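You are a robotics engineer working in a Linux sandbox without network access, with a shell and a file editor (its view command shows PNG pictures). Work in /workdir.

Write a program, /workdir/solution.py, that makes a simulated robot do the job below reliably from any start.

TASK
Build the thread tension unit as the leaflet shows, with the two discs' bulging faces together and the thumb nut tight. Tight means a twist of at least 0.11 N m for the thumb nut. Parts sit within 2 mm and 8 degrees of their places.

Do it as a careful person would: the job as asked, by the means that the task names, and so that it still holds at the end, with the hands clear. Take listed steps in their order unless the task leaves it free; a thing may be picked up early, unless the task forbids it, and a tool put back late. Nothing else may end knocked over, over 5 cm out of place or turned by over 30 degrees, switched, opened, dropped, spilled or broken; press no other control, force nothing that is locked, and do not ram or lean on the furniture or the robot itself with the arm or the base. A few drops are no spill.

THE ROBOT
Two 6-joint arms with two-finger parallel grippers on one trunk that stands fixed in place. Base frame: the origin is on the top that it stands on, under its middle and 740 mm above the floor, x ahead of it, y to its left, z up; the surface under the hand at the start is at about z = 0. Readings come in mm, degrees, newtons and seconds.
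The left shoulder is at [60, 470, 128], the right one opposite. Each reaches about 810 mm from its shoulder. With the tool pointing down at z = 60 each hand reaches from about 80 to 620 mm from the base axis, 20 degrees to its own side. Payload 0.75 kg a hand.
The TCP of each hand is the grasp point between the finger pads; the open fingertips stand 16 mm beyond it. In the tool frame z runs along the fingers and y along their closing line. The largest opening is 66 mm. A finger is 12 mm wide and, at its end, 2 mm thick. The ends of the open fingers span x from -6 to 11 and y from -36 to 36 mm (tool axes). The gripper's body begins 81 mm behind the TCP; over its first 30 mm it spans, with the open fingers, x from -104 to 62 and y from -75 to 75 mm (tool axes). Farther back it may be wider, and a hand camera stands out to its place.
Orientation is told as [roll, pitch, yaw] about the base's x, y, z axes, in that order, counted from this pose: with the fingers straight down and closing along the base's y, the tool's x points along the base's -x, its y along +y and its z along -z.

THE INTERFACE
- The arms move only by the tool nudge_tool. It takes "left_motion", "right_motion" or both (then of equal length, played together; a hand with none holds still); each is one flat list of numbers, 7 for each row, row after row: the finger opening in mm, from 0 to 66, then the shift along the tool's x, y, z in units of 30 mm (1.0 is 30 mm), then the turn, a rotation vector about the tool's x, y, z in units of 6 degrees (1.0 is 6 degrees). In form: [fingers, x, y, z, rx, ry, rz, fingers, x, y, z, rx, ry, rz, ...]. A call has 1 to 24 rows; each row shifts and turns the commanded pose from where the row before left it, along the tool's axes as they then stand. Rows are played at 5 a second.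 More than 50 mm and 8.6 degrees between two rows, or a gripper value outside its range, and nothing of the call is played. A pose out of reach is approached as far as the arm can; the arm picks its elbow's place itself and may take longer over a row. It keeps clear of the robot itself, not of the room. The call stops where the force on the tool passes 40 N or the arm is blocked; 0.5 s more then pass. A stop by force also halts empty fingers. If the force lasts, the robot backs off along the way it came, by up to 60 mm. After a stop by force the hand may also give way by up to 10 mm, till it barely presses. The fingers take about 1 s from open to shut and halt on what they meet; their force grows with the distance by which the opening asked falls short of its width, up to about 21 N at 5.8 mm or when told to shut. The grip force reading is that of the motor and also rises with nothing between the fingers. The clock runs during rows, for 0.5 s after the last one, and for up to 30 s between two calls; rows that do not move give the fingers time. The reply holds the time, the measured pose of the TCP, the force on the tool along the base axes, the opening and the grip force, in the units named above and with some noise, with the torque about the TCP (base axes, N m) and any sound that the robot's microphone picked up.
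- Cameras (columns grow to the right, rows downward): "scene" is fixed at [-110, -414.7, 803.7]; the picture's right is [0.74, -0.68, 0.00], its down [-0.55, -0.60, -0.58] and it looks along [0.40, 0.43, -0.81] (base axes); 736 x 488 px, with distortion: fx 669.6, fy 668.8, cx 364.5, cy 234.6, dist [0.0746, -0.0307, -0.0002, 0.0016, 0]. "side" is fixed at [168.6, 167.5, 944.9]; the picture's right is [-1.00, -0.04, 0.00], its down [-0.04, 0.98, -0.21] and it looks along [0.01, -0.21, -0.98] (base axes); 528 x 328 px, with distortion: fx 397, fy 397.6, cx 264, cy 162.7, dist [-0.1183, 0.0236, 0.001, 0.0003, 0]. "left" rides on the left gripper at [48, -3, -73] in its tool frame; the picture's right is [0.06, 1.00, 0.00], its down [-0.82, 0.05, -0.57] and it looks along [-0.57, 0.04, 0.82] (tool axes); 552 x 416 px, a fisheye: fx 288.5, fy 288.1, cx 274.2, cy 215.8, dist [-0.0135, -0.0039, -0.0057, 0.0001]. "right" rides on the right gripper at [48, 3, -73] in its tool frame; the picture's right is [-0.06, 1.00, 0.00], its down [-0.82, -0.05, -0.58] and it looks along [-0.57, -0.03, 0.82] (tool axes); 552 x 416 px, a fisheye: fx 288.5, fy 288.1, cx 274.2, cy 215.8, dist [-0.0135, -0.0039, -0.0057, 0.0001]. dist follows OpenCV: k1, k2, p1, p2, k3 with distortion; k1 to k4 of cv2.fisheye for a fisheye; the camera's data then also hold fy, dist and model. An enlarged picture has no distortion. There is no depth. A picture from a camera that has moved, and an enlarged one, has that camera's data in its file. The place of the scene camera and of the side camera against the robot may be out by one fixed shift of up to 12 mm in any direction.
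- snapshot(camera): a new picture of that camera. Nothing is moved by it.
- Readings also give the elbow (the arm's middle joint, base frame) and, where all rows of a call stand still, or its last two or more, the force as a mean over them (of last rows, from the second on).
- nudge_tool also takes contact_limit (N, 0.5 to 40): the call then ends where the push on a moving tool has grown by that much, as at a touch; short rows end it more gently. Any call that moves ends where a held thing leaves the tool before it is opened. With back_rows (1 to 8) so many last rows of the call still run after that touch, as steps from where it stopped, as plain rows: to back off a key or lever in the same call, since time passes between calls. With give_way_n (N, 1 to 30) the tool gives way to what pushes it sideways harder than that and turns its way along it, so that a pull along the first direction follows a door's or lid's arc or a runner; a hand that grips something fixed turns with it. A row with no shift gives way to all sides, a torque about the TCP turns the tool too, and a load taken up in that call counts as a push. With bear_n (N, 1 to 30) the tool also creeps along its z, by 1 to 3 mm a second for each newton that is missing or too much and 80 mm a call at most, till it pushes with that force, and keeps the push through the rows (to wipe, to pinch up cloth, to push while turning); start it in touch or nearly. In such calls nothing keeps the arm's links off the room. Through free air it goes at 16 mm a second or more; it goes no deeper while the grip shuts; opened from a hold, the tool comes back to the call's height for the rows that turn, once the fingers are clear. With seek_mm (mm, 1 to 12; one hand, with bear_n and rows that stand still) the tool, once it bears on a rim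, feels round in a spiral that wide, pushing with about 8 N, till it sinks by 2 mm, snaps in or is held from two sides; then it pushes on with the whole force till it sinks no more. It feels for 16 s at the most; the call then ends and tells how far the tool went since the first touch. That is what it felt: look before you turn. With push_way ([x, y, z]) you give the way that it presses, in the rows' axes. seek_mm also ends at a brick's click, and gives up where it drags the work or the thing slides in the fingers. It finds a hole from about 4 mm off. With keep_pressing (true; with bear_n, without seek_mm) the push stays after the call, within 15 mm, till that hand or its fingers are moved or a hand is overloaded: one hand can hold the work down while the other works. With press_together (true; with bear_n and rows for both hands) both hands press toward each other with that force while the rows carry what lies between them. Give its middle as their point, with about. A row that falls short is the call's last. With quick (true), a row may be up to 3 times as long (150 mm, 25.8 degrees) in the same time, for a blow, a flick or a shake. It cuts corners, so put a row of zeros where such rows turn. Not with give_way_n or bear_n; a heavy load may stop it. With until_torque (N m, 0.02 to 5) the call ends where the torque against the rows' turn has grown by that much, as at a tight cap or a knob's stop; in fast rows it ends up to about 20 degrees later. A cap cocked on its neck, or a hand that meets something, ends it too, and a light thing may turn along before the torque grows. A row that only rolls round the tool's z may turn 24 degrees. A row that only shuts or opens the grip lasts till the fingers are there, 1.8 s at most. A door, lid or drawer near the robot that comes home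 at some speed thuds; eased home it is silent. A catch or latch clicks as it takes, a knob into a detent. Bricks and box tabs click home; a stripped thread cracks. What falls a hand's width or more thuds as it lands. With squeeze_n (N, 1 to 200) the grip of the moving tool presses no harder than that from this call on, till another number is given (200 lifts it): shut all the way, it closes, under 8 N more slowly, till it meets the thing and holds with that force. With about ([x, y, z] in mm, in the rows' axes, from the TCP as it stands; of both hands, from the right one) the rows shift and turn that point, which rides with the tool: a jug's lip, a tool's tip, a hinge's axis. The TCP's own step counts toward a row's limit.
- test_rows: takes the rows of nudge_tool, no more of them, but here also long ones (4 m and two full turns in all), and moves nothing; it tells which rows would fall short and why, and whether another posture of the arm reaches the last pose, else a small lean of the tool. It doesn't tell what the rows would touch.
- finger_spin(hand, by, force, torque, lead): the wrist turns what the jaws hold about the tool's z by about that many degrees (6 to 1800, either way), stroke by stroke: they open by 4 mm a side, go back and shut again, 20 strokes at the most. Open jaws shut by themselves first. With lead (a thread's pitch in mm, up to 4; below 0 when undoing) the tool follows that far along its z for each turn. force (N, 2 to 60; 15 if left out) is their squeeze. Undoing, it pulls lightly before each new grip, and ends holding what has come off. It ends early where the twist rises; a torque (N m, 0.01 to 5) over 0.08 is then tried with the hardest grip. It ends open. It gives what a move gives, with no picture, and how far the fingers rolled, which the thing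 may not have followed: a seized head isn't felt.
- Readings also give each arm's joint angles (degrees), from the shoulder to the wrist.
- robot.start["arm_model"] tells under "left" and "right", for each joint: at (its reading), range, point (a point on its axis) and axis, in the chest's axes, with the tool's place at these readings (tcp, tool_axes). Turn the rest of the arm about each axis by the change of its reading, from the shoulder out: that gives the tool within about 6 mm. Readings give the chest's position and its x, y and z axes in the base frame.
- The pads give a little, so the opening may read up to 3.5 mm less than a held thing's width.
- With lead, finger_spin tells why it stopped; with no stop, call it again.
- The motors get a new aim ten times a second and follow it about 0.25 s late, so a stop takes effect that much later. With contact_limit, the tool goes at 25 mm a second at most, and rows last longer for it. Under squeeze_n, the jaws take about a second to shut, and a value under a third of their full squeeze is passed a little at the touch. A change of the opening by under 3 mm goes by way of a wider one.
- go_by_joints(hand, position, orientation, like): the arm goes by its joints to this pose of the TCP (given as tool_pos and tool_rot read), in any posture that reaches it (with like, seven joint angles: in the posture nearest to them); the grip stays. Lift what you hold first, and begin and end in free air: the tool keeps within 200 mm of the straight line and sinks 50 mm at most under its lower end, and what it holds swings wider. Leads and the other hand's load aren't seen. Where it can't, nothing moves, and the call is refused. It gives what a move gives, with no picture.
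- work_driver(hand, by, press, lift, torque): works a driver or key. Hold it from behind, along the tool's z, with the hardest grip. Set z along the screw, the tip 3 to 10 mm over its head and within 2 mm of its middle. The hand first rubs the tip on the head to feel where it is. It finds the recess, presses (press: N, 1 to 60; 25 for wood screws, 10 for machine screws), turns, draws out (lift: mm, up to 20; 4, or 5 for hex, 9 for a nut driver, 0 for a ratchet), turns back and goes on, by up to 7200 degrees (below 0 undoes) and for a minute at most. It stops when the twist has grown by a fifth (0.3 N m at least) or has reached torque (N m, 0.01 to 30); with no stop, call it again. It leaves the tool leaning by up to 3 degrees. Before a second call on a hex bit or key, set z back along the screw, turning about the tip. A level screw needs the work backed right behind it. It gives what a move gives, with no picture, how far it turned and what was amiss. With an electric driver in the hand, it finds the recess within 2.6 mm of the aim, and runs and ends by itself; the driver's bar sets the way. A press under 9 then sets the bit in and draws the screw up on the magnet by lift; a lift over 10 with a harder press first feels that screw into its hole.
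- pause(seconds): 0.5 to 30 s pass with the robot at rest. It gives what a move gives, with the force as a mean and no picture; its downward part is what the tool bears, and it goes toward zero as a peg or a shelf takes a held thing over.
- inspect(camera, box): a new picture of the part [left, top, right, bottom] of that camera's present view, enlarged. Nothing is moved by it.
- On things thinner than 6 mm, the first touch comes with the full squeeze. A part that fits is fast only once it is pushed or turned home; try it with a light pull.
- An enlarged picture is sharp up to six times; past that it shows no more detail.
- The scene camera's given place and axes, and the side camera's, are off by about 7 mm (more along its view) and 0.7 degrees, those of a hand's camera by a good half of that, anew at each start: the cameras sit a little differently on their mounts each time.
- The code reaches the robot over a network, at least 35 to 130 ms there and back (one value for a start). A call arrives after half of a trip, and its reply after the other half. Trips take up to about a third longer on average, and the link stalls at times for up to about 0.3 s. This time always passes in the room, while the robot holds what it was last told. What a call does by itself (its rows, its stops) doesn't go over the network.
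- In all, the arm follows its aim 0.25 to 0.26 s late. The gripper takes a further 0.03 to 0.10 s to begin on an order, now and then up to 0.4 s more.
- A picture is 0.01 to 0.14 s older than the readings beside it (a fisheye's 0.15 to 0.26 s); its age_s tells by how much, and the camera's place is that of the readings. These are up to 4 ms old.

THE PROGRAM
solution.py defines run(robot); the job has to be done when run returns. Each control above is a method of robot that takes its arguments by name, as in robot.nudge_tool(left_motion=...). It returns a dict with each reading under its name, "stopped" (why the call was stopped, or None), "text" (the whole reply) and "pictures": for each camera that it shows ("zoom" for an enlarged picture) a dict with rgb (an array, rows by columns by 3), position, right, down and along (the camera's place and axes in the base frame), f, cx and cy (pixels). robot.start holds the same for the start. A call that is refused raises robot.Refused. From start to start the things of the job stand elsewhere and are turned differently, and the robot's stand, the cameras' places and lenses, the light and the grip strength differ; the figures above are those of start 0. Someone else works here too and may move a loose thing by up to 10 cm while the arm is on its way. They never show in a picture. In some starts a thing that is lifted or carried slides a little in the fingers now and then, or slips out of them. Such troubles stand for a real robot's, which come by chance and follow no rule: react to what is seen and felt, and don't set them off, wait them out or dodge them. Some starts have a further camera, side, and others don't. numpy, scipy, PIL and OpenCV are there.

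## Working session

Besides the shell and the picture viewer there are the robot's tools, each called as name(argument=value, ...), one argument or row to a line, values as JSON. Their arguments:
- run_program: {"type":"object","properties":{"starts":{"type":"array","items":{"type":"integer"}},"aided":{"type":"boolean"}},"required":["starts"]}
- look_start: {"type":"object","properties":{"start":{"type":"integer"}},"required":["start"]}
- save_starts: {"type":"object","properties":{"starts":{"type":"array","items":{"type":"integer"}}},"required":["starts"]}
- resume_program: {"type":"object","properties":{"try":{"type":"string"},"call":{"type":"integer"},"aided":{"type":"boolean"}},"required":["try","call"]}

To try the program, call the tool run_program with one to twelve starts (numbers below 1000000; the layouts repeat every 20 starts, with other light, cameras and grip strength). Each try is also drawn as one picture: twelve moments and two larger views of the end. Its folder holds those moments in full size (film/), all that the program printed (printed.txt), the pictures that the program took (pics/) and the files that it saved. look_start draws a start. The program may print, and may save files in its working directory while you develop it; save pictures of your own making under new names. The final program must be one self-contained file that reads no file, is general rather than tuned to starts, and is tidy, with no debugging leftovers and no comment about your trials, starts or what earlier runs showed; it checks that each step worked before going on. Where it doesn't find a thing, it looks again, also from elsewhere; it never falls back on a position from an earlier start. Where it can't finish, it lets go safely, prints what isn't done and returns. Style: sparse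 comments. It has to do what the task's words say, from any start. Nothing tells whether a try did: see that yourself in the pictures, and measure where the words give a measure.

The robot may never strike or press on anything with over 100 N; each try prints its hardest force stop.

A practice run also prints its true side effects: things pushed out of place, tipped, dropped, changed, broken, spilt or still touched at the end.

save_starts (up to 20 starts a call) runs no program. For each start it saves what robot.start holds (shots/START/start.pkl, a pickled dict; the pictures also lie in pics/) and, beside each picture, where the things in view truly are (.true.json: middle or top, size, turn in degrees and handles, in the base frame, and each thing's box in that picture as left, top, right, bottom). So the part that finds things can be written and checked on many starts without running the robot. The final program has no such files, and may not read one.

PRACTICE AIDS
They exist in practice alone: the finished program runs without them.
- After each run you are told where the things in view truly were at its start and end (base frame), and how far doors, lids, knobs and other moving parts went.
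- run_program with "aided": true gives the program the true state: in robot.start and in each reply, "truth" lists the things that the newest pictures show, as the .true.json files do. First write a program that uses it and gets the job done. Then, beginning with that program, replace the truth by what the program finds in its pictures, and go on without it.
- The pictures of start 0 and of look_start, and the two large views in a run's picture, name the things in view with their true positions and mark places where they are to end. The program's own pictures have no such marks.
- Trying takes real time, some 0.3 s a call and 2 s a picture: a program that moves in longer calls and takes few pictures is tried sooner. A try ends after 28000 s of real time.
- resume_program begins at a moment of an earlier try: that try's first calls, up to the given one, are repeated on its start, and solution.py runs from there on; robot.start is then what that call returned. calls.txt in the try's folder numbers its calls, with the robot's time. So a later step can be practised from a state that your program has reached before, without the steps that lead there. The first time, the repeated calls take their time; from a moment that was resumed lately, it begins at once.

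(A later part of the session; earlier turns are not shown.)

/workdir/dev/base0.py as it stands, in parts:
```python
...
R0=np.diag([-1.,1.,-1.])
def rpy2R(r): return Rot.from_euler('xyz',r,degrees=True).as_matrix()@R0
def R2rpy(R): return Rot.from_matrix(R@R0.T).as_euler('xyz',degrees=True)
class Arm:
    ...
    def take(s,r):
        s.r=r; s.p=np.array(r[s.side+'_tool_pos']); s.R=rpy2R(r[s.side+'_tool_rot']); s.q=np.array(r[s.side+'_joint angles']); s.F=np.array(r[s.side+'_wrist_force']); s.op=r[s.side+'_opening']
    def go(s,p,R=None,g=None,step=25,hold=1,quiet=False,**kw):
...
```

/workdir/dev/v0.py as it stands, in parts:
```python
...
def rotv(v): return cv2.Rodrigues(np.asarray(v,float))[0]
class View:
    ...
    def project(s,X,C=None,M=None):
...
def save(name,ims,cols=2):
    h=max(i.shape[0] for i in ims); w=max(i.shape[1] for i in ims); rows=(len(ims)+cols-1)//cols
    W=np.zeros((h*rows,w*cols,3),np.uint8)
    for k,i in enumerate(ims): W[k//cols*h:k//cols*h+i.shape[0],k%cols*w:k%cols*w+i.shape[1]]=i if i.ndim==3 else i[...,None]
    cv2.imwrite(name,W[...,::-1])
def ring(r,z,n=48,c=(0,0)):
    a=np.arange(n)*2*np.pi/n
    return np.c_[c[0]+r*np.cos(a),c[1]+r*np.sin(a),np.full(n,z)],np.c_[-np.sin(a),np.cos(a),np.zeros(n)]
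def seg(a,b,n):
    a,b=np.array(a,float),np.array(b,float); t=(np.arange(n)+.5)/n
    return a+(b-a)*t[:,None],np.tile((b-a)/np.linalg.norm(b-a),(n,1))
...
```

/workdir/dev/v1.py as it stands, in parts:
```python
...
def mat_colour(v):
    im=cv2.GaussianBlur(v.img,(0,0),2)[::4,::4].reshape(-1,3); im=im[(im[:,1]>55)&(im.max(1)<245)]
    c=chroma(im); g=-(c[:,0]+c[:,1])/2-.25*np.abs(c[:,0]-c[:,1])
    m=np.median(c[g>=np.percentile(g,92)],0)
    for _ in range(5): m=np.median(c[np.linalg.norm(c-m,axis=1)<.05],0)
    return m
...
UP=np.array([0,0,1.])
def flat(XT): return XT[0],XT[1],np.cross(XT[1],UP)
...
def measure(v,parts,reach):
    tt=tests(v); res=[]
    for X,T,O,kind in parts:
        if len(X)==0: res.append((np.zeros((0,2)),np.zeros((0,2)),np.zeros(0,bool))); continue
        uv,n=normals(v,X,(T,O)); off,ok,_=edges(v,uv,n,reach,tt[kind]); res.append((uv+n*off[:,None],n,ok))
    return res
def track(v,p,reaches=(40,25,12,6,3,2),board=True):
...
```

View /workdir/v/a.png

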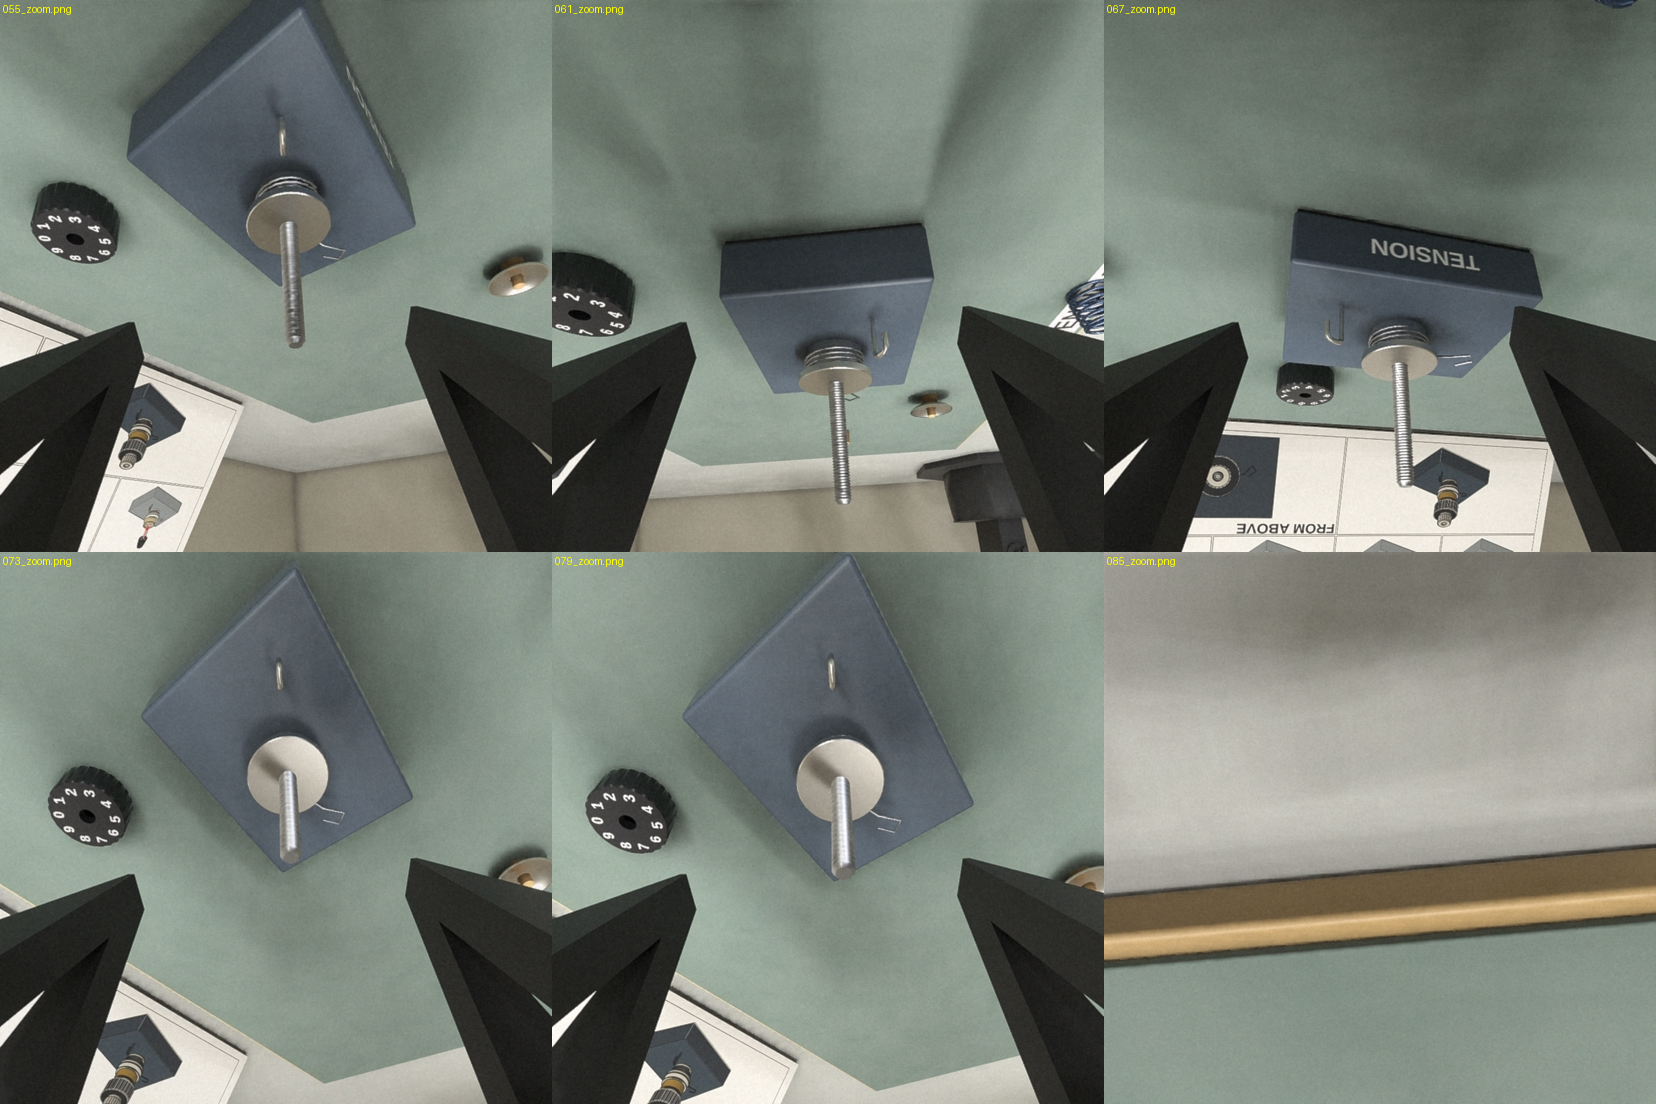

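```bash
cd /workdir
cat > dev/kin0.py <<'EOF'
JJ=[0,1,3,4,5,6]
class Kin:
    def __init__(s,start,side):
        m=start['arm_model'][side]; o=np.array(start['chest position'])
        s.at=np.array(m['at'])[JJ]; s.pt=np.array(m['point'])[JJ]+o; ax=np.array(m['axis'])[JJ]; s.ax=ax/np.linalg.norm(ax,axis=1,keepdims=True)
        s.p=np.array(m['tcp'])+o; s.R=Rot.from_matrix(np.array(m['tool_axes']).T).as_matrix()
    def fk(s,q):
        R=np.eye(3); t=np.zeros(3); A=[];P=[]
        for a,p,d in zip(s.ax,s.pt,np.radians(q-s.at)):
            A.append(R@a); P.append(R@p+t); r=Rot.from_rotvec(a*d).as_matrix(); t=t+R@(p-r@p); R=R@r
        p=R@s.p+t; A=np.array(A)
        return p,R@s.R,np.vstack([np.cross(A,p-np.array(P)).T*np.pi/180,A.T])
    def ik(s,p,R,q):
        q=q.copy()
        for _ in range(8):
            pp,RR,J=s.fk(q); q+=np.linalg.solve(J,np.r_[p-pp,np.degrees(Rot.from_matrix(R@RR.T).as_rotvec())])
        return q
EOF
cat dev/base0.py dev/kin0.py > solution.py; cat >> solution.py <<'EOF'
def run(robot):
    log=[]
    for side,sg in (('left',1),('right',-1)):
        A=Arm(robot,side); K=Kin(robot.start,side)
        print(K.fk(A.q[JJ])[0]-A.p, R2rpy(K.fk(A.q[JJ])[1]),R2rpy(A.R))
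        for p in ([270,sg*60,130],[200,sg*230,70]):
            A.go(p,rpy2R([0,-10,-sg*55]),quiet=True)
            q0=K.ik(A.cp,A.cR,A.q[JJ]); print(side,K.fk(A.q[JJ])[0]-A.p)
            seq=list(np.arange(0,1.6,.2))+list(np.arange(1.6,-1.6,-.2))+list(np.arange(-1.6,1.3,.2))+[1.2]*4
            for d in seq:
                qc=q0+d; pp,RR,J=K.fk(qc); r=A.go(pp,RR,quiet=True)
                log.append(dict(side=side,d=d,qc=qc,q=K.ik(A.p,A.R,qc),qr=A.q[JJ],tau=J.T@np.r_[A.F*180/np.pi/1000,r[side+'_torque']]))
        A.go([300,sg*450,250],R0,quiet=True)
    pickle.dump(log,open('log.pkl','wb'))
EOF
```

```text
(no output)
```

run_program(
  starts=[3],
)

```text
start 3: the program ran to its end; ended at 181 s after 178 calls; force stops 0; side effects: none; picture: runs/006_start3/film.png
truly, at the start (base frame, mm): tension disc middle [220.0, -225.0, 21.0], turned -90.0 degrees; tension disc middle [210.0, 95.0, 21.0], turned -90.0 degrees; spring cup middle [275.0, -150.0, 21.0], turned -90.0 degrees; beehive spring middle [164.0, -23.0, 20.0], turned 127.0 degrees; stop washer middle [320.0, -235.0, 20.0], turned -90.0 degrees; numbered dial middle [355.0, -58.0, 18.0], turned -131.0 degrees; thumb nut middle [361.0, -141.0, 18.0], turned -52.0 degrees; tension stud holder middle [270.0, -30.0, 51.0], turned -90.0 degrees; tension unit job board middle [295.0, -30.0, 13.0], turned -90.0 degrees
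truly, at the end (base frame, mm): tension disc middle [220.0, -225.0, 21.0], turned -90.0 degrees; tension disc middle [210.0, 95.0, 21.0], turned -90.0 degrees; spring cup middle [275.0, -150.0, 21.0], turned -90.0 degrees; beehive spring middle [164.0, -23.0, 20.0], turned 127.0 degrees; stop washer middle [320.0, -235.0, 20.0], turned -90.0 degrees; numbered dial middle [355.0, -58.0, 18.0], turned -131.0 degrees; thumb nut middle [361.0, -141.0, 18.0], turned -52.0 degrees; white mailer left inner wall middle [133.0, -766.0, 2.0], turned to 0.0 degrees (shut 90.0, open 0.0)
truly, parts that move: white mailer left inner wall turns from 90 (shut) to 0 (open) degrees: 0 at the start, 0 to 0 on the way, 0 at the end
[ 0.19  0.57 -0.17] [ 0.2   0.75 -0.27] [ 0.2  0.7 -0.3]
left [ 0.13  0.68 -0.07]
left [ 0.02  0.82 -0.19]
[0.34 0.23 0.25] [-0.47  0.6   0.15] [-0.5  0.6  0.1]
right [-0.06 -0.09  0.07]
right [ 0.2   0.09 -0.15]
```

```bash
cd /workdir; cat > dev/plot.py <<'EOF'
import numpy as np, cv2
COL=[(200,0,0),(0,130,0),(0,0,220),(180,120,0),(150,0,150),(0,150,150)]
def plot(series,title='',w=330,h=260):
    im=np.full((h,w,3),255,np.uint8); X=np.concatenate([np.asarray(s[0],float) for s in series]); Y=np.concatenate([np.asarray(s[1],float) for s in series])
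    x0,x1,y0,y1=X.min(),X.max()+1e-9,Y.min(),Y.max()+1e-9
    f=lambda x,y:(int(10+(x-x0)/(x1-x0)*(w-20)),int(h-10-(y-y0)/(y1-y0)*(h-35)))
    if y0<0<y1: cv2.line(im,f(x0,0),f(x1,0),(200,200,200))
    for k,(x,y) in enumerate(series):
        P=[f(a,b) for a,b in zip(x,y)]; cv2.polylines(im,[np.array(P)],False,COL[k%6],1,cv2.LINE_AA)
        for p in P: cv2.circle(im,p,1,COL[k%6],-1)
    cv2.putText(im,f'{title} y {y0:.2f}..{y1:.2f}',(3,14),0,.45,(0,0,0)); cv2.rectangle(im,(0,0),(w-1,h-1),(0,0,0))
    return im
EOF
cat > dev/t5.py <<'EOF'
import sys,pickle,glob; sys.path.insert(0,'dev')
from v0 import *; from plot import plot
L=pickle.load(open(sorted(glob.glob('runs/*/log.pkl'))[-1],'rb')); n=len(L)//4; ims=[]
for k in range(4):
    S=L[k*n:k*n+n]
    for j in range(6):
        ims.append(plot([(range(n),[e['qc'][j]-e['q'][j] for e in S]),(range(n),[e['qc'][j]-e['qr'][j] for e in S]),(range(n),[e['d']*.2 for e in S])],f'{S[0]["side"]} j{j} cmd-q',300,220))
save('v/a.png',ims,6)
EOF
python3 dev/t5.py
```

```text
(no output)
```

View /workdir/v/a.png

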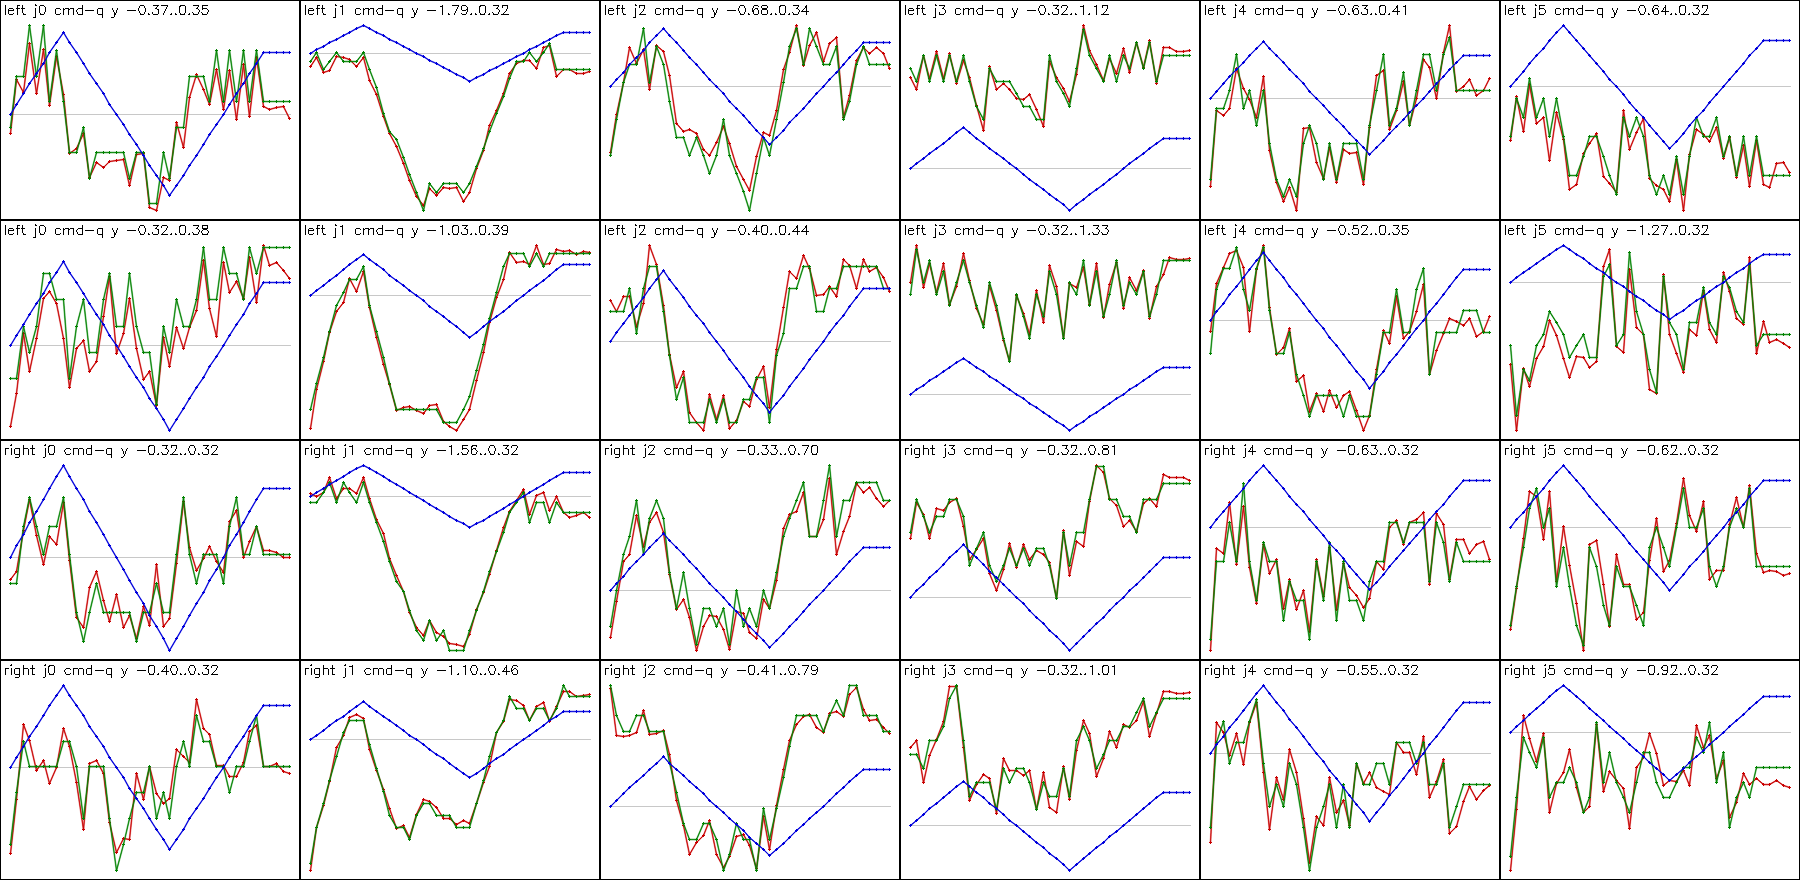

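```bash
cd /workdir
cat > dev/t6.py <<'EOF'
import sys,pickle,glob; sys.path.insert(0,'dev')
from v0 import *
L=pickle.load(open('runs/006_start3/log.pkl','rb')); n=len(L)//4
np.set_printoptions(linewidth=300)
for k in (0,2):
    S=L[k*n:k*n+n]
    for j in (0,2,3,4):
        print(k,j,'dq ',(np.diff([e['q'][j] for e in S])*100).round().astype(int).tolist())
        if j in (0,2): print(k,j,'tau',(np.array([e['tau'][j] for e in S])*10).round().astype(int).tolist())
EOF
python3 dev/t6.py
```

```text
0 0 dq  [-1, 25, 1, 40, 3, 42, 1, 35, 3, -22, -26, -3, -26, -18, -22, -20, -20, -10, -32, -20, 1, -19, -33, -19, -2, 30, 1, 11, 26, 26, 6, 36, 5, 39, -2, 40, -3, 39, 1, -1, -1, 5]
0 0 tau [-6, 4, -5, -2, -2, 0, -2, -5, -1, -3, 2, 0, 2, 3, 0, -2, 3, -3, -1, -1, 3, 3, 5, 3, 5, 0, 1, -1, 1, 3, 1, 0, -1, -1, -3, 1, -2, 2, -4, -1, 2, -4, 1]
0 2 dq  [-1, 2, 1, 29, 12, 42, -4, 24, -7, 6, -15, -21, -18, -11, -17, -27, -29, -11, -7, -13, -14, -39, -33, -18, 6, -2, 11, 5, 42, 9, 13, 36, 10, 17, 64, 8, 0, 13, 3, -4, 4, 8]
0 2 tau [20, 2, 15, 3, -4, -6, 6, 0, -10, -5, 12, 17, 20, 12, 6, 0, 11, 7, -5, 9, 7, 7, 1, 10, -6, -12, -25, 3, -12, -8, 2, -8, -3, -9, -2, -12, -2, 4, 1, -3, 1, 0, 2]
0 3 dq  [29, -6, 38, -1, 41, 1, 43, 2, -7, 2, 0, -70, -3, -25, -15, -13, -19, -24, -8, -7, -71, -7, -11, -10, -1, -19, 40, 31, 32, 3, 32, 1, 38, -4, 40, -1, 53, -8, 0, 3, 0, -1]
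0 4 dq  [-23, 23, 16, -2, 31, 26, 30, -3, 22, -2, -9, -28, -7, -66, -21, 0, -11, -37, 0, -39, -18, -20, -2, -52, -9, 17, 53, 9, 4, 44, 5, -2, 25, 37, -6, 5, 57, 17, -4, 9, -3, -7]
2 0 dq  [17, 6, 9, 32, 30, 11, 23, 6, 0, 0, -16, -34, -26, -10, -13, -29, -9, -24, -12, -31, -13, -41, 2, -23, 1, -2, 36, 28, 16, 16, 25, 24, 2, 16, 36, 15, 15, 29, 0, 1, 2, 0]
2 0 tau [-6, -4, 2, -2, 0, -2, 0, -1, 3, -1, -1, 2, -2, 1, 5, 3, -1, 2, 2, 6, 2, 8, 0, -4, 5, 2, 0, 1, 1, 0, 1, -3, -1, 0, -2, 0, -3, 1, 0, -1, -1, 1, 0]
2 2 dq  [0, -3, 16, -2, 37, 7, 14, 31, 3, -1, -26, -10, -2, -33, -26, -19, -13, -9, -41, -19, -9, -17, -42, -15, 5, -9, 12, 19, 9, 45, 20, 11, -3, 62, 7, 12, 2, 25, -3, 6, 5, -4]
2 2 tau [28, 13, -4, -16, -4, -5, 0, -9, -17, 1, 5, 29, 9, 16, 22, 16, 6, 2, -1, 16, -2, 17, 11, 3, 0, 3, 2, -22, -21, -15, -16, -1, -12, -3, -18, -9, 8, -13, -7, -8, -8, -5, -9]
2 3 dq  [-2, 28, 34, 2, 21, 15, 18, 37, 0, -26, -26, 1, -9, -33, -36, -5, -34, -11, -25, -18, -15, 2, -61, 7, 0, 23, -7, -2, 24, 36, 24, 32, 17, 27, 3, 17, 25, 1, 2, 0, 0, 2]
2 4 dq  [-32, 23, -6, 52, -10, 52, 39, -10, -5, -27, 5, -35, -5, -30, 1, -57, -1, -45, 12, -44, -8, -16, -14, -25, 1, 24, -2, 16, 32, 9, 19, 16, 57, -17, 26, 48, 0, 20, 7, -5, -2, 9]
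```

```bash
cd /workdir; cat >> dev/kin0.py <<'EOF'
def playq(A,K,qs,g=None,**kw):
    rows=[]; p,R=A.cp,A.cR
    if g is not None: A.g=g
    for q in qs:
        pp,RR,_=K.fk(q); rows+=[A.g,*(R.T@(pp-p)/30),*(np.degrees(Rot.from_matrix(R.T@RR).as_rotvec())/6)]; p,R=pp,RR
    r=A.robot.nudge_tool(**{A.side+'_motion':[float(x) for x in rows]},**kw); A.cp,A.cR=p,R; A.take(r); return r
EOF
cat dev/base0.py dev/kin0.py > solution.py; cat >> solution.py <<'EOF'
def run(robot):
    rng=np.random.default_rng(0)
    for side,sg in (('left',1),('right',-1)):
        A=Arm(robot,side); K=Kin(robot.start,side)
        A.go([270,sg*60,130],rpy2R([0,-10,-sg*55]),quiet=True)
        q0=K.ik(A.cp,A.cR,A.q[JJ]); off=np.array([1,-2.4,-1.2,1.2,1.2,0])
        for name,prof in (('step',[1,1,0,0]),('ramp',[1,1,.5,0,0]),('ease',[1,1,.5,.2,.05,0,0]),('big',[2,2,1,0,0])):
            E=[];Q=[]
            for k in range(9):
                qt=q0+rng.uniform(-.2,.2,6); playq(A,K,[qt+off*a for a in prof]); E.append(A.p-A.cp); Q.append(K.ik(A.p,A.R,qt)-qt)
            u=K.fk(q0)[2][:3,0]; u/=np.linalg.norm(u); B=np.array([u,np.cross(u,[0,0,1]),[0,0,1]])
            print(side,name,'sd tang,rad,z',np.std(np.array(E)@B.T,0),'q mean',np.mean(Q,0),'sd',np.std(Q,0))
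        q=qt.copy(); p0=A.p.copy()
        for k in range(6):
            q[1]+=.3; playq(A,K,[q,q]); print('  shoulder',B@(A.p-p0))
        for j in (3,4):
            for amp in (.3,.45,.6,.8):
                out=[]
                for s in (1,1,1,-1,-1,-1):
                    p0=A.p.copy(); d=np.zeros(6); d[j]=s*amp; playq(A,K,[q+d,q,q]); m=(B@(A.p-p0))[j-3]; out.append(m)
                    q[j]+=m/(B@K.fk(q)[2][:3,j])[j-3]
                print('  pulse',j,amp,np.array(out))
        A.go([300,sg*450,250],R0,quiet=True)
EOF
```

```text
(no output)
```

run_program(
  starts=[3],
)

```text
start 3: the program crashed; ended at 48 s after 29 calls; force stops 0; side effects: none; picture: runs/007_start3/film.png
truly, at the start (base frame, mm): tension disc middle [220.0, -225.0, 21.0], turned -90.0 degrees; tension disc middle [210.0, 95.0, 21.0], turned -90.0 degrees; spring cup middle [275.0, -150.0, 21.0], turned -90.0 degrees; beehive spring middle [164.0, -23.0, 20.0], turned 127.0 degrees; stop washer middle [320.0, -235.0, 20.0], turned -90.0 degrees; numbered dial middle [355.0, -58.0, 18.0], turned -131.0 degrees; thumb nut middle [361.0, -141.0, 18.0], turned -52.0 degrees; tension stud holder middle [270.0, -30.0, 51.0], turned -90.0 degrees; tension unit job board middle [295.0, -30.0, 13.0], turned -90.0 degrees
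truly, at the end (base frame, mm): tension disc middle [220.0, -225.0, 21.0], turned -90.0 degrees; tension disc middle [210.0, 95.0, 21.0], turned -90.0 degrees; spring cup middle [275.0, -150.0, 21.0], turned -90.0 degrees; beehive spring middle [164.0, -23.0, 20.0], turned 127.0 degrees; stop washer middle [320.0, -235.0, 20.0], turned -90.0 degrees; numbered dial middle [355.0, -58.0, 18.0], turned -131.0 degrees; thumb nut middle [361.0, -141.0, 18.0], turned -52.0 degrees; tension stud holder middle [270.0, -30.0, 51.0], turned -90.0 degrees; tension unit job board middle [295.0, -30.0, 13.0], turned -90.0 degrees; tension unit leaflet middle [564.0, -16.0, 133.0], turned -91.0 degrees
left step sd tang,rad,z [0.49 0.43 0.47] q mean [ 0.1   0.08 -0.24 -0.71  0.33  0.22] sd [0.07 0.12 0.19 0.1  0.2  0.08]
left ramp sd tang,rad,z [0.39 0.38 0.52] q mean [ 0.21  0.04 -0.31 -0.72  0.42  0.23] sd [0.05 0.09 0.15 0.09 0.19 0.13]
left ease sd tang,rad,z [0.29 0.46 0.6 ] q mean [ 0.18  0.11 -0.41 -0.61  0.5   0.27] sd [0.05 0.05 0.13 0.1  0.1  0.1 ]
Traceback (most recent call last):
  File "solution.py", line 58, in run
    qt=q0+rng.uniform(-.2,.2,6); playq(A,K,[qt+off*a for a in prof]); E.append(A.p-A.cp); Q.append(K.ik(A.p,A.R,qt)-qt)
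                                 ~~~~~^^^^^^^^^^^^^^^^^^^^^^^^^^^^^^
  File "solution.py", line 48, in playq
    r=A.robot.nudge_tool(**{A.side+'_motion':[float(x) for x in rows]},**kw); A.cp,A.cR=p,R; A.take(r); return r
Refused: row 1 steps farther than a row can; nothing moved
```

```bash
cd /workdir; head -8 $(ls -d runs/* | tail -1)/printed.txt
```

```text
left step sd tang,rad,z [0.49 0.43 0.47] q mean [ 0.1   0.08 -0.24 -0.71  0.33  0.22] sd [0.07 0.12 0.19 0.1  0.2  0.08]
left ramp sd tang,rad,z [0.39 0.38 0.52] q mean [ 0.21  0.04 -0.31 -0.72  0.42  0.23] sd [0.05 0.09 0.15 0.09 0.19 0.13]
left ease sd tang,rad,z [0.29 0.46 0.6 ] q mean [ 0.18  0.11 -0.41 -0.61  0.5   0.27] sd [0.05 0.05 0.13 0.1  0.1  0.1 ]
Traceback (most recent call last):
```

```bash
cd /workdir
sed -i "s/for name,prof in .*/for name,prof in (('ease',[1,1,.5,.2,.05,0,0]),):/" solution.py
```

```text
(no output)
```

run_program(
  starts=[3],
)

```text
start 3: the program ran to its end; ended at 172 s after 130 calls; force stops 0; side effects: none; picture: runs/008_start3/film.png
truly, at the start (base frame, mm): tension disc middle [220.0, -225.0, 21.0], turned -90.0 degrees; tension disc middle [210.0, 95.0, 21.0], turned -90.0 degrees; spring cup middle [275.0, -150.0, 21.0], turned -90.0 degrees; beehive spring middle [164.0, -23.0, 20.0], turned 127.0 degrees; stop washer middle [320.0, -235.0, 20.0], turned -90.0 degrees; numbered dial middle [355.0, -58.0, 18.0], turned -131.0 degrees; thumb nut middle [361.0, -141.0, 18.0], turned -52.0 degrees; tension stud holder middle [270.0, -30.0, 51.0], turned -90.0 degrees; tension unit job board middle [295.0, -30.0, 13.0], turned -90.0 degrees
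truly, at the end (base frame, mm): tension disc middle [220.0, -225.0, 21.0], turned -90.0 degrees; tension disc middle [210.0, 95.0, 21.0], turned -90.0 degrees; spring cup middle [275.0, -150.0, 21.0], turned -90.0 degrees; beehive spring middle [164.0, -23.0, 20.0], turned 127.0 degrees; stop washer middle [320.0, -235.0, 20.0], turned -90.0 degrees; numbered dial middle [355.0, -58.0, 18.0], turned -131.0 degrees; thumb nut middle [361.0, -141.0, 18.0], turned -52.0 degrees; white mailer left inner wall middle [133.0, -766.0, 2.0], turned to 0.0 degrees (shut 90.0, open 0.0)
truly, parts that move: white mailer left inner wall turns from 90 (shut) to 0 (open) degrees: 0 at the start, 0 to 0 on the way, 0 at the end
left ease sd tang,rad,z [0.31 0.22 0.59] q mean [ 0.19  0.05 -0.27 -0.62  0.41  0.19] sd [0.04 0.05 0.14 0.08 0.19 0.09]
  shoulder [-0.27 -0.14 -1.5 ]
  shoulder [-0.8  -0.19 -4.9 ]
  shoulder [-0.85 -0.1  -7.1 ]
  shoulder [ -0.81   0.48 -12.1 ]
  shoulder [ -0.85   0.35 -12.3 ]
  shoulder [ -0.76  -0.28 -14.9 ]
  pulse 3 0.3 [-0.4   0.   -0.05 -1.26  0.   -0.85]
  pulse 3 0.45 [-0.1  -0.09  0.   -1.43 -1.47 -1.16]
  pulse 3 0.6 [ 0.05  0.   -0.09 -1.3  -0.58 -0.89]
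  pulse 3 0.8 [ 0.36 -0.67 -0.76 -1.52 -1.3  -1.43]
  pulse 4 0.3 [ 0.05  0.09  0.   -0.05 -1.03 -0.45]
  pulse 4 0.45 [ 0.54 -0.05  0.   -0.54 -0.31 -0.45]
  pulse 4 0.6 [ 0.35  0.94  0.36 -0.22 -1.07 -0.85]
  pulse 4 0.8 [ 0.49  0.45  1.07 -0.63 -0.89 -1.07]
right ease sd tang,rad,z [0.19 0.3  0.62] q mean [ 0.17 -0.1  -0.52 -0.18  0.34  0.06] sd [0.03 0.13 0.15 0.1  0.16 0.08]
  shoulder [-0.59 -0.71 -4.2 ]
  shoulder [-0.67 -0.22 -4.7 ]
  shoulder [-0.77 -0.84 -9.3 ]
  shoulder [-0.81 -0.48 -9.4 ]
  shoulder [ -0.82  -1.38 -14.2 ]
  shoulder [ -1.08  -0.79 -15.1 ]
  pulse 3 0.3 [ 0.09  0.18  0.22 -0.22  0.   -0.05]
  pulse 3 0.45 [ 0.    0.    0.04 -0.13 -0.59 -1.25]
  pulse 3 0.6 [ 0.27  0.27 -0.05 -0.86 -0.89 -1.07]
  pulse 3 0.8 [-0.   -0.23  0.63 -1.03 -1.03 -0.8 ]
  pulse 4 0.3 [ 0.   -0.09 -0.09  0.    0.09 -0.45]
  pulse 4 0.45 [-1.65 -0.67  0.09  0.    0.    0.  ]
  pulse 4 0.6 [-1.61 -0.63 -0.13  0.    0.    0.  ]
  pulse 4 0.8 [-1.65 -0.94 -0.63  0.76  1.12  0.36]
```

```bash
cd /workdir; cat > dev/t7.py <<'EOF'
import sys,pickle,os; sys.path.insert(0,'dev')
os.environ['OMP_NUM_THREADS']='1'
from v1 import *
import v1
def model(v,p,C):
    out=[]
    sides=[(np.array([1.,0,0]),np.array([0,1.,0])),(np.array([-1.,0,0]),np.array([0,1.,0])),(np.array([0,1.,0]),np.array([1.,0,0])),(np.array([0,-1.,0]),np.array([1.,0,0]))]
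    for k,(O,T) in enumerate(sides):
        a,l=(p['mx'],316) if k<2 else (p['my'],146); t=np.linspace(-l,l,int(l/3))
        X=np.array([p['ox'],0,11.])+O*a+T*t[:,None]; near=(C-X[0])@O>0
        if near: X=X-[0,0,p['mt']]
        out.append((X,np.tile(T,(len(t),1)),np.tile(O,(len(t),1)),'mat'))
        a,l=(p['hx'],39) if k<2 else (p['hy'],29); t=np.linspace(-l,l,l)
        near=C@O>(32 if k<2 else 42); b=p['b']
        X=O*(a-b)+T*t[:,None]+UP*(p['z0']+b if near else p['zb']-b)
        n=np.cross(T,X[0]-C); n/=np.linalg.norm(n); n*=np.sign(n@O)
        if not near or (C@O-a)/(C[2]-11)<.35: out.append((X+b*n,np.tile(T,(l,1)),np.tile(n,(l,1)),'block'))
    X,T,O=flat(ring(p['rf'],p['zf'],48)); keep=((C-X)*O).sum(1)<0
    out.append((X[keep],T[keep],O[keep],'any'))
    if v.model is None:
        out.append((X[~keep],T[~keep],O[~keep],'any')) if np.hypot(*C[:2])<50 else 0
        out.append((*flat(ring(p['rt'],p['zt'],16)),'any'))
        d=np.array([C[0],C[1],0.]); D=np.linalg.norm(d); d/=D
        for sg in (1,-1):
            ca=3/max(D,4); o=d*ca+sg*np.cross(UP,d)*np.sqrt(1-ca*ca)
            X,T=seg(o*p['rs']+[0,0,48],o*p['rs']+[0,0,87],20); out.append((X,T,np.tile(o,(20,1)),'any'))
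    return out
p0=dict(hx=31.65,hy=41.4,zb=32.9,rf=14.,zf=46.2,rs=3.,rt=2.,zt=90.,mx=147.5,my=318.,ox=25.)
views=[]
for run in ('004_start0','004_start7','005_start3'):
    D=pickle.load(open(f'runs/{run}/log.pkl','rb')); H=D['T']['tension stud holder']; last=None
    for e in D['log']:
        if e['tag']=='grid':
            v=View(e['pic']); v.C=v.C-H; track(v,p0,(60,40,25,12,6,4)); last=v
        if e['tag']=='holder' and last.n>120:
            z=View(e['pic']); z.mat=mat_colour(z); views.append([last,z])
p=dict(p0,hx=32,hy=42,zb=33,b=1.2,z0=12.,mt=1.,fs=0.,fz=0.,cx=0.,cy=0.,zx=0.,zy=0.); P=dict(p)
keys=sys.argv[1].split(',')
def proj(v,X,q,C,M):
    u=v.project(X,C,M)
    if v.model: return (u-v.c)*(1+q['fs']*.01)+v.c+[q['cx'],q['cy']]
    return (u-v.c)*(1+q['fz']*.01)+v.c+[q['zx'],q['zy']]
for reach in (10,6,4,3,2,2,2):
    data=[]
    for a,z in views:
        z.C,z.M=a.C,a.M
        data.append([(v,a.C.copy(),*[np.concatenate(x) for x in zip(*measure(v,model(v,p,a.C),reach if v is z else max(2,reach/2)))]) for v in (a,z)])
    def res(i,q,e):
        a=views[i][0]; C=a.C+e[:3]; M=rotv(e[3:]*.01)@a.M
        return np.concatenate([((proj(v,np.vstack([m[0] for m in model(v,q,C0)]),q,C,M)-U)*N).sum(1)[ok] for v,C0,U,N,ok in data[i]])
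    for it in range(3):
        S=np.eye(len(keys))*1.; g=np.array([p[k]-P[k] for k in keys])*1.; blocks=[]; allr=[]
        for i in range(len(views)):
            r=res(i,p,np.zeros(6)); allr.append(r); w=1/(1+(r/max(.4,reach/5))**2)**2
            Jp=np.stack([res(i,p,e)-r for e in np.eye(6)*.01],1)*100; Jq=np.stack([res(i,{**p,k:p[k]+.01},np.zeros(6))-r for k in keys],1)*100
            A=np.linalg.inv(Jp.T@(Jp*w[:,None])+np.eye(6)*1e-3); B=Jp.T@(Jq*w[:,None]); gp=Jp.T@(w*r)
            S+=Jq.T@(Jq*w[:,None])-B.T@A@B; g+=Jq.T@(w*r)-B.T@A@gp; blocks.append((A,B,gp))
        d=-np.linalg.solve(S,g)
        for k,x in zip(keys,d): p[k]+=x
        for (a,z),(A,B,gp) in zip(views,blocks):
            e=-A@(gp+B@d); a.C=a.C+e[:3]; a.M=rotv(e[3:]*.01)@a.M
print(len(views),{k:round(float(p[k]),2) for k in keys},np.median(np.abs(np.concatenate(allr))), np.sqrt(np.diag(np.linalg.inv(S)))*.3)
print([round(float(np.median(np.abs(r))),2) for r in allr])
EOF
time python3 dev/t7.py hx,hy,zb,b,z0,mt,rf,zf,rs,rt,zt,mx,my; python3 dev/t7.py zb,b,z0,mt,rf,zf,rs,rt,zt,mx,my,fs,fz,cx,cy,zx,zy
cat > dev/t8.py <<'EOF'
import sys,pickle; sys.path.insert(0,'dev')
from v0 import *
D=pickle.load(open('runs/004_start0/log.pkl','rb')); L=[e for e in D['log'] if e['tag']=='fingers']
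save('v/a.png',[cv2.resize((np.clip(e['pic']['rgb']/255.,0,1)**.5*255).astype(np.uint8),None,fx=1.5,fy=1.5,interpolation=cv2.INTER_CUBIC) for e in (L[0],L[2],L[5],L[9])],2)
EOF
python3 dev/t8.py
```

```text
20 {'zb': 33.46, 'b': 4.46, 'z0': 12.69, 'mt': 0.99, 'rf': 13.99, 'zf': 45.3, 'rs': 2.96, 'rt': 2.15, 'zt': 89.01, 'mx': 146.81, 'my': 317.69, 'fs': -0.02, 'fz': 0.17, 'cx': 0.02, 'cy': 0.21, 'zx': 0.59, 'zy': 1.24} 0.2417798263160722 [0.11 0.11 0.19 0.3  0.01 0.08 0.   0.01 0.09 0.07 0.16 0.03 0.04 0.06 0.07 0.11 0.11]
[0.34, 0.3, 0.28, 0.22, 0.41, 0.27, 0.27, 0.28, 0.26, 0.31, 0.37, 0.21, 0.19, 0.18, 0.1, 0.12, 0.21, 0.21, 0.17, 0.27]Traceback (most recent call last):
  File "/workdir/dev/t7.py", line 54, in <module>
    r=res(i,p,np.zeros(6)); allr.append(r); w=1/(1+(r/max(.4,reach/5))**2)**2
  File "/workdir/dev/t7.py", line 50, in res
    return np.concatenate([((proj(v,np.vstack([m[0] for m in model(v,q,C0)]),q,C,M)-U)*N).sum(1)[ok] for v,C0,U,N,ok in data[i]])
                             ~~~~~~~~~~~~~~~~~~~~~~~~~~~~~~~~~~~~~~~~~~~~~~~~~~~~~~^~
ValueError: operands could not be broadcast together with shapes (469,2) (470,2) 

real	0m6.875s
user	0m5.749s
sys	0m0.427s
```

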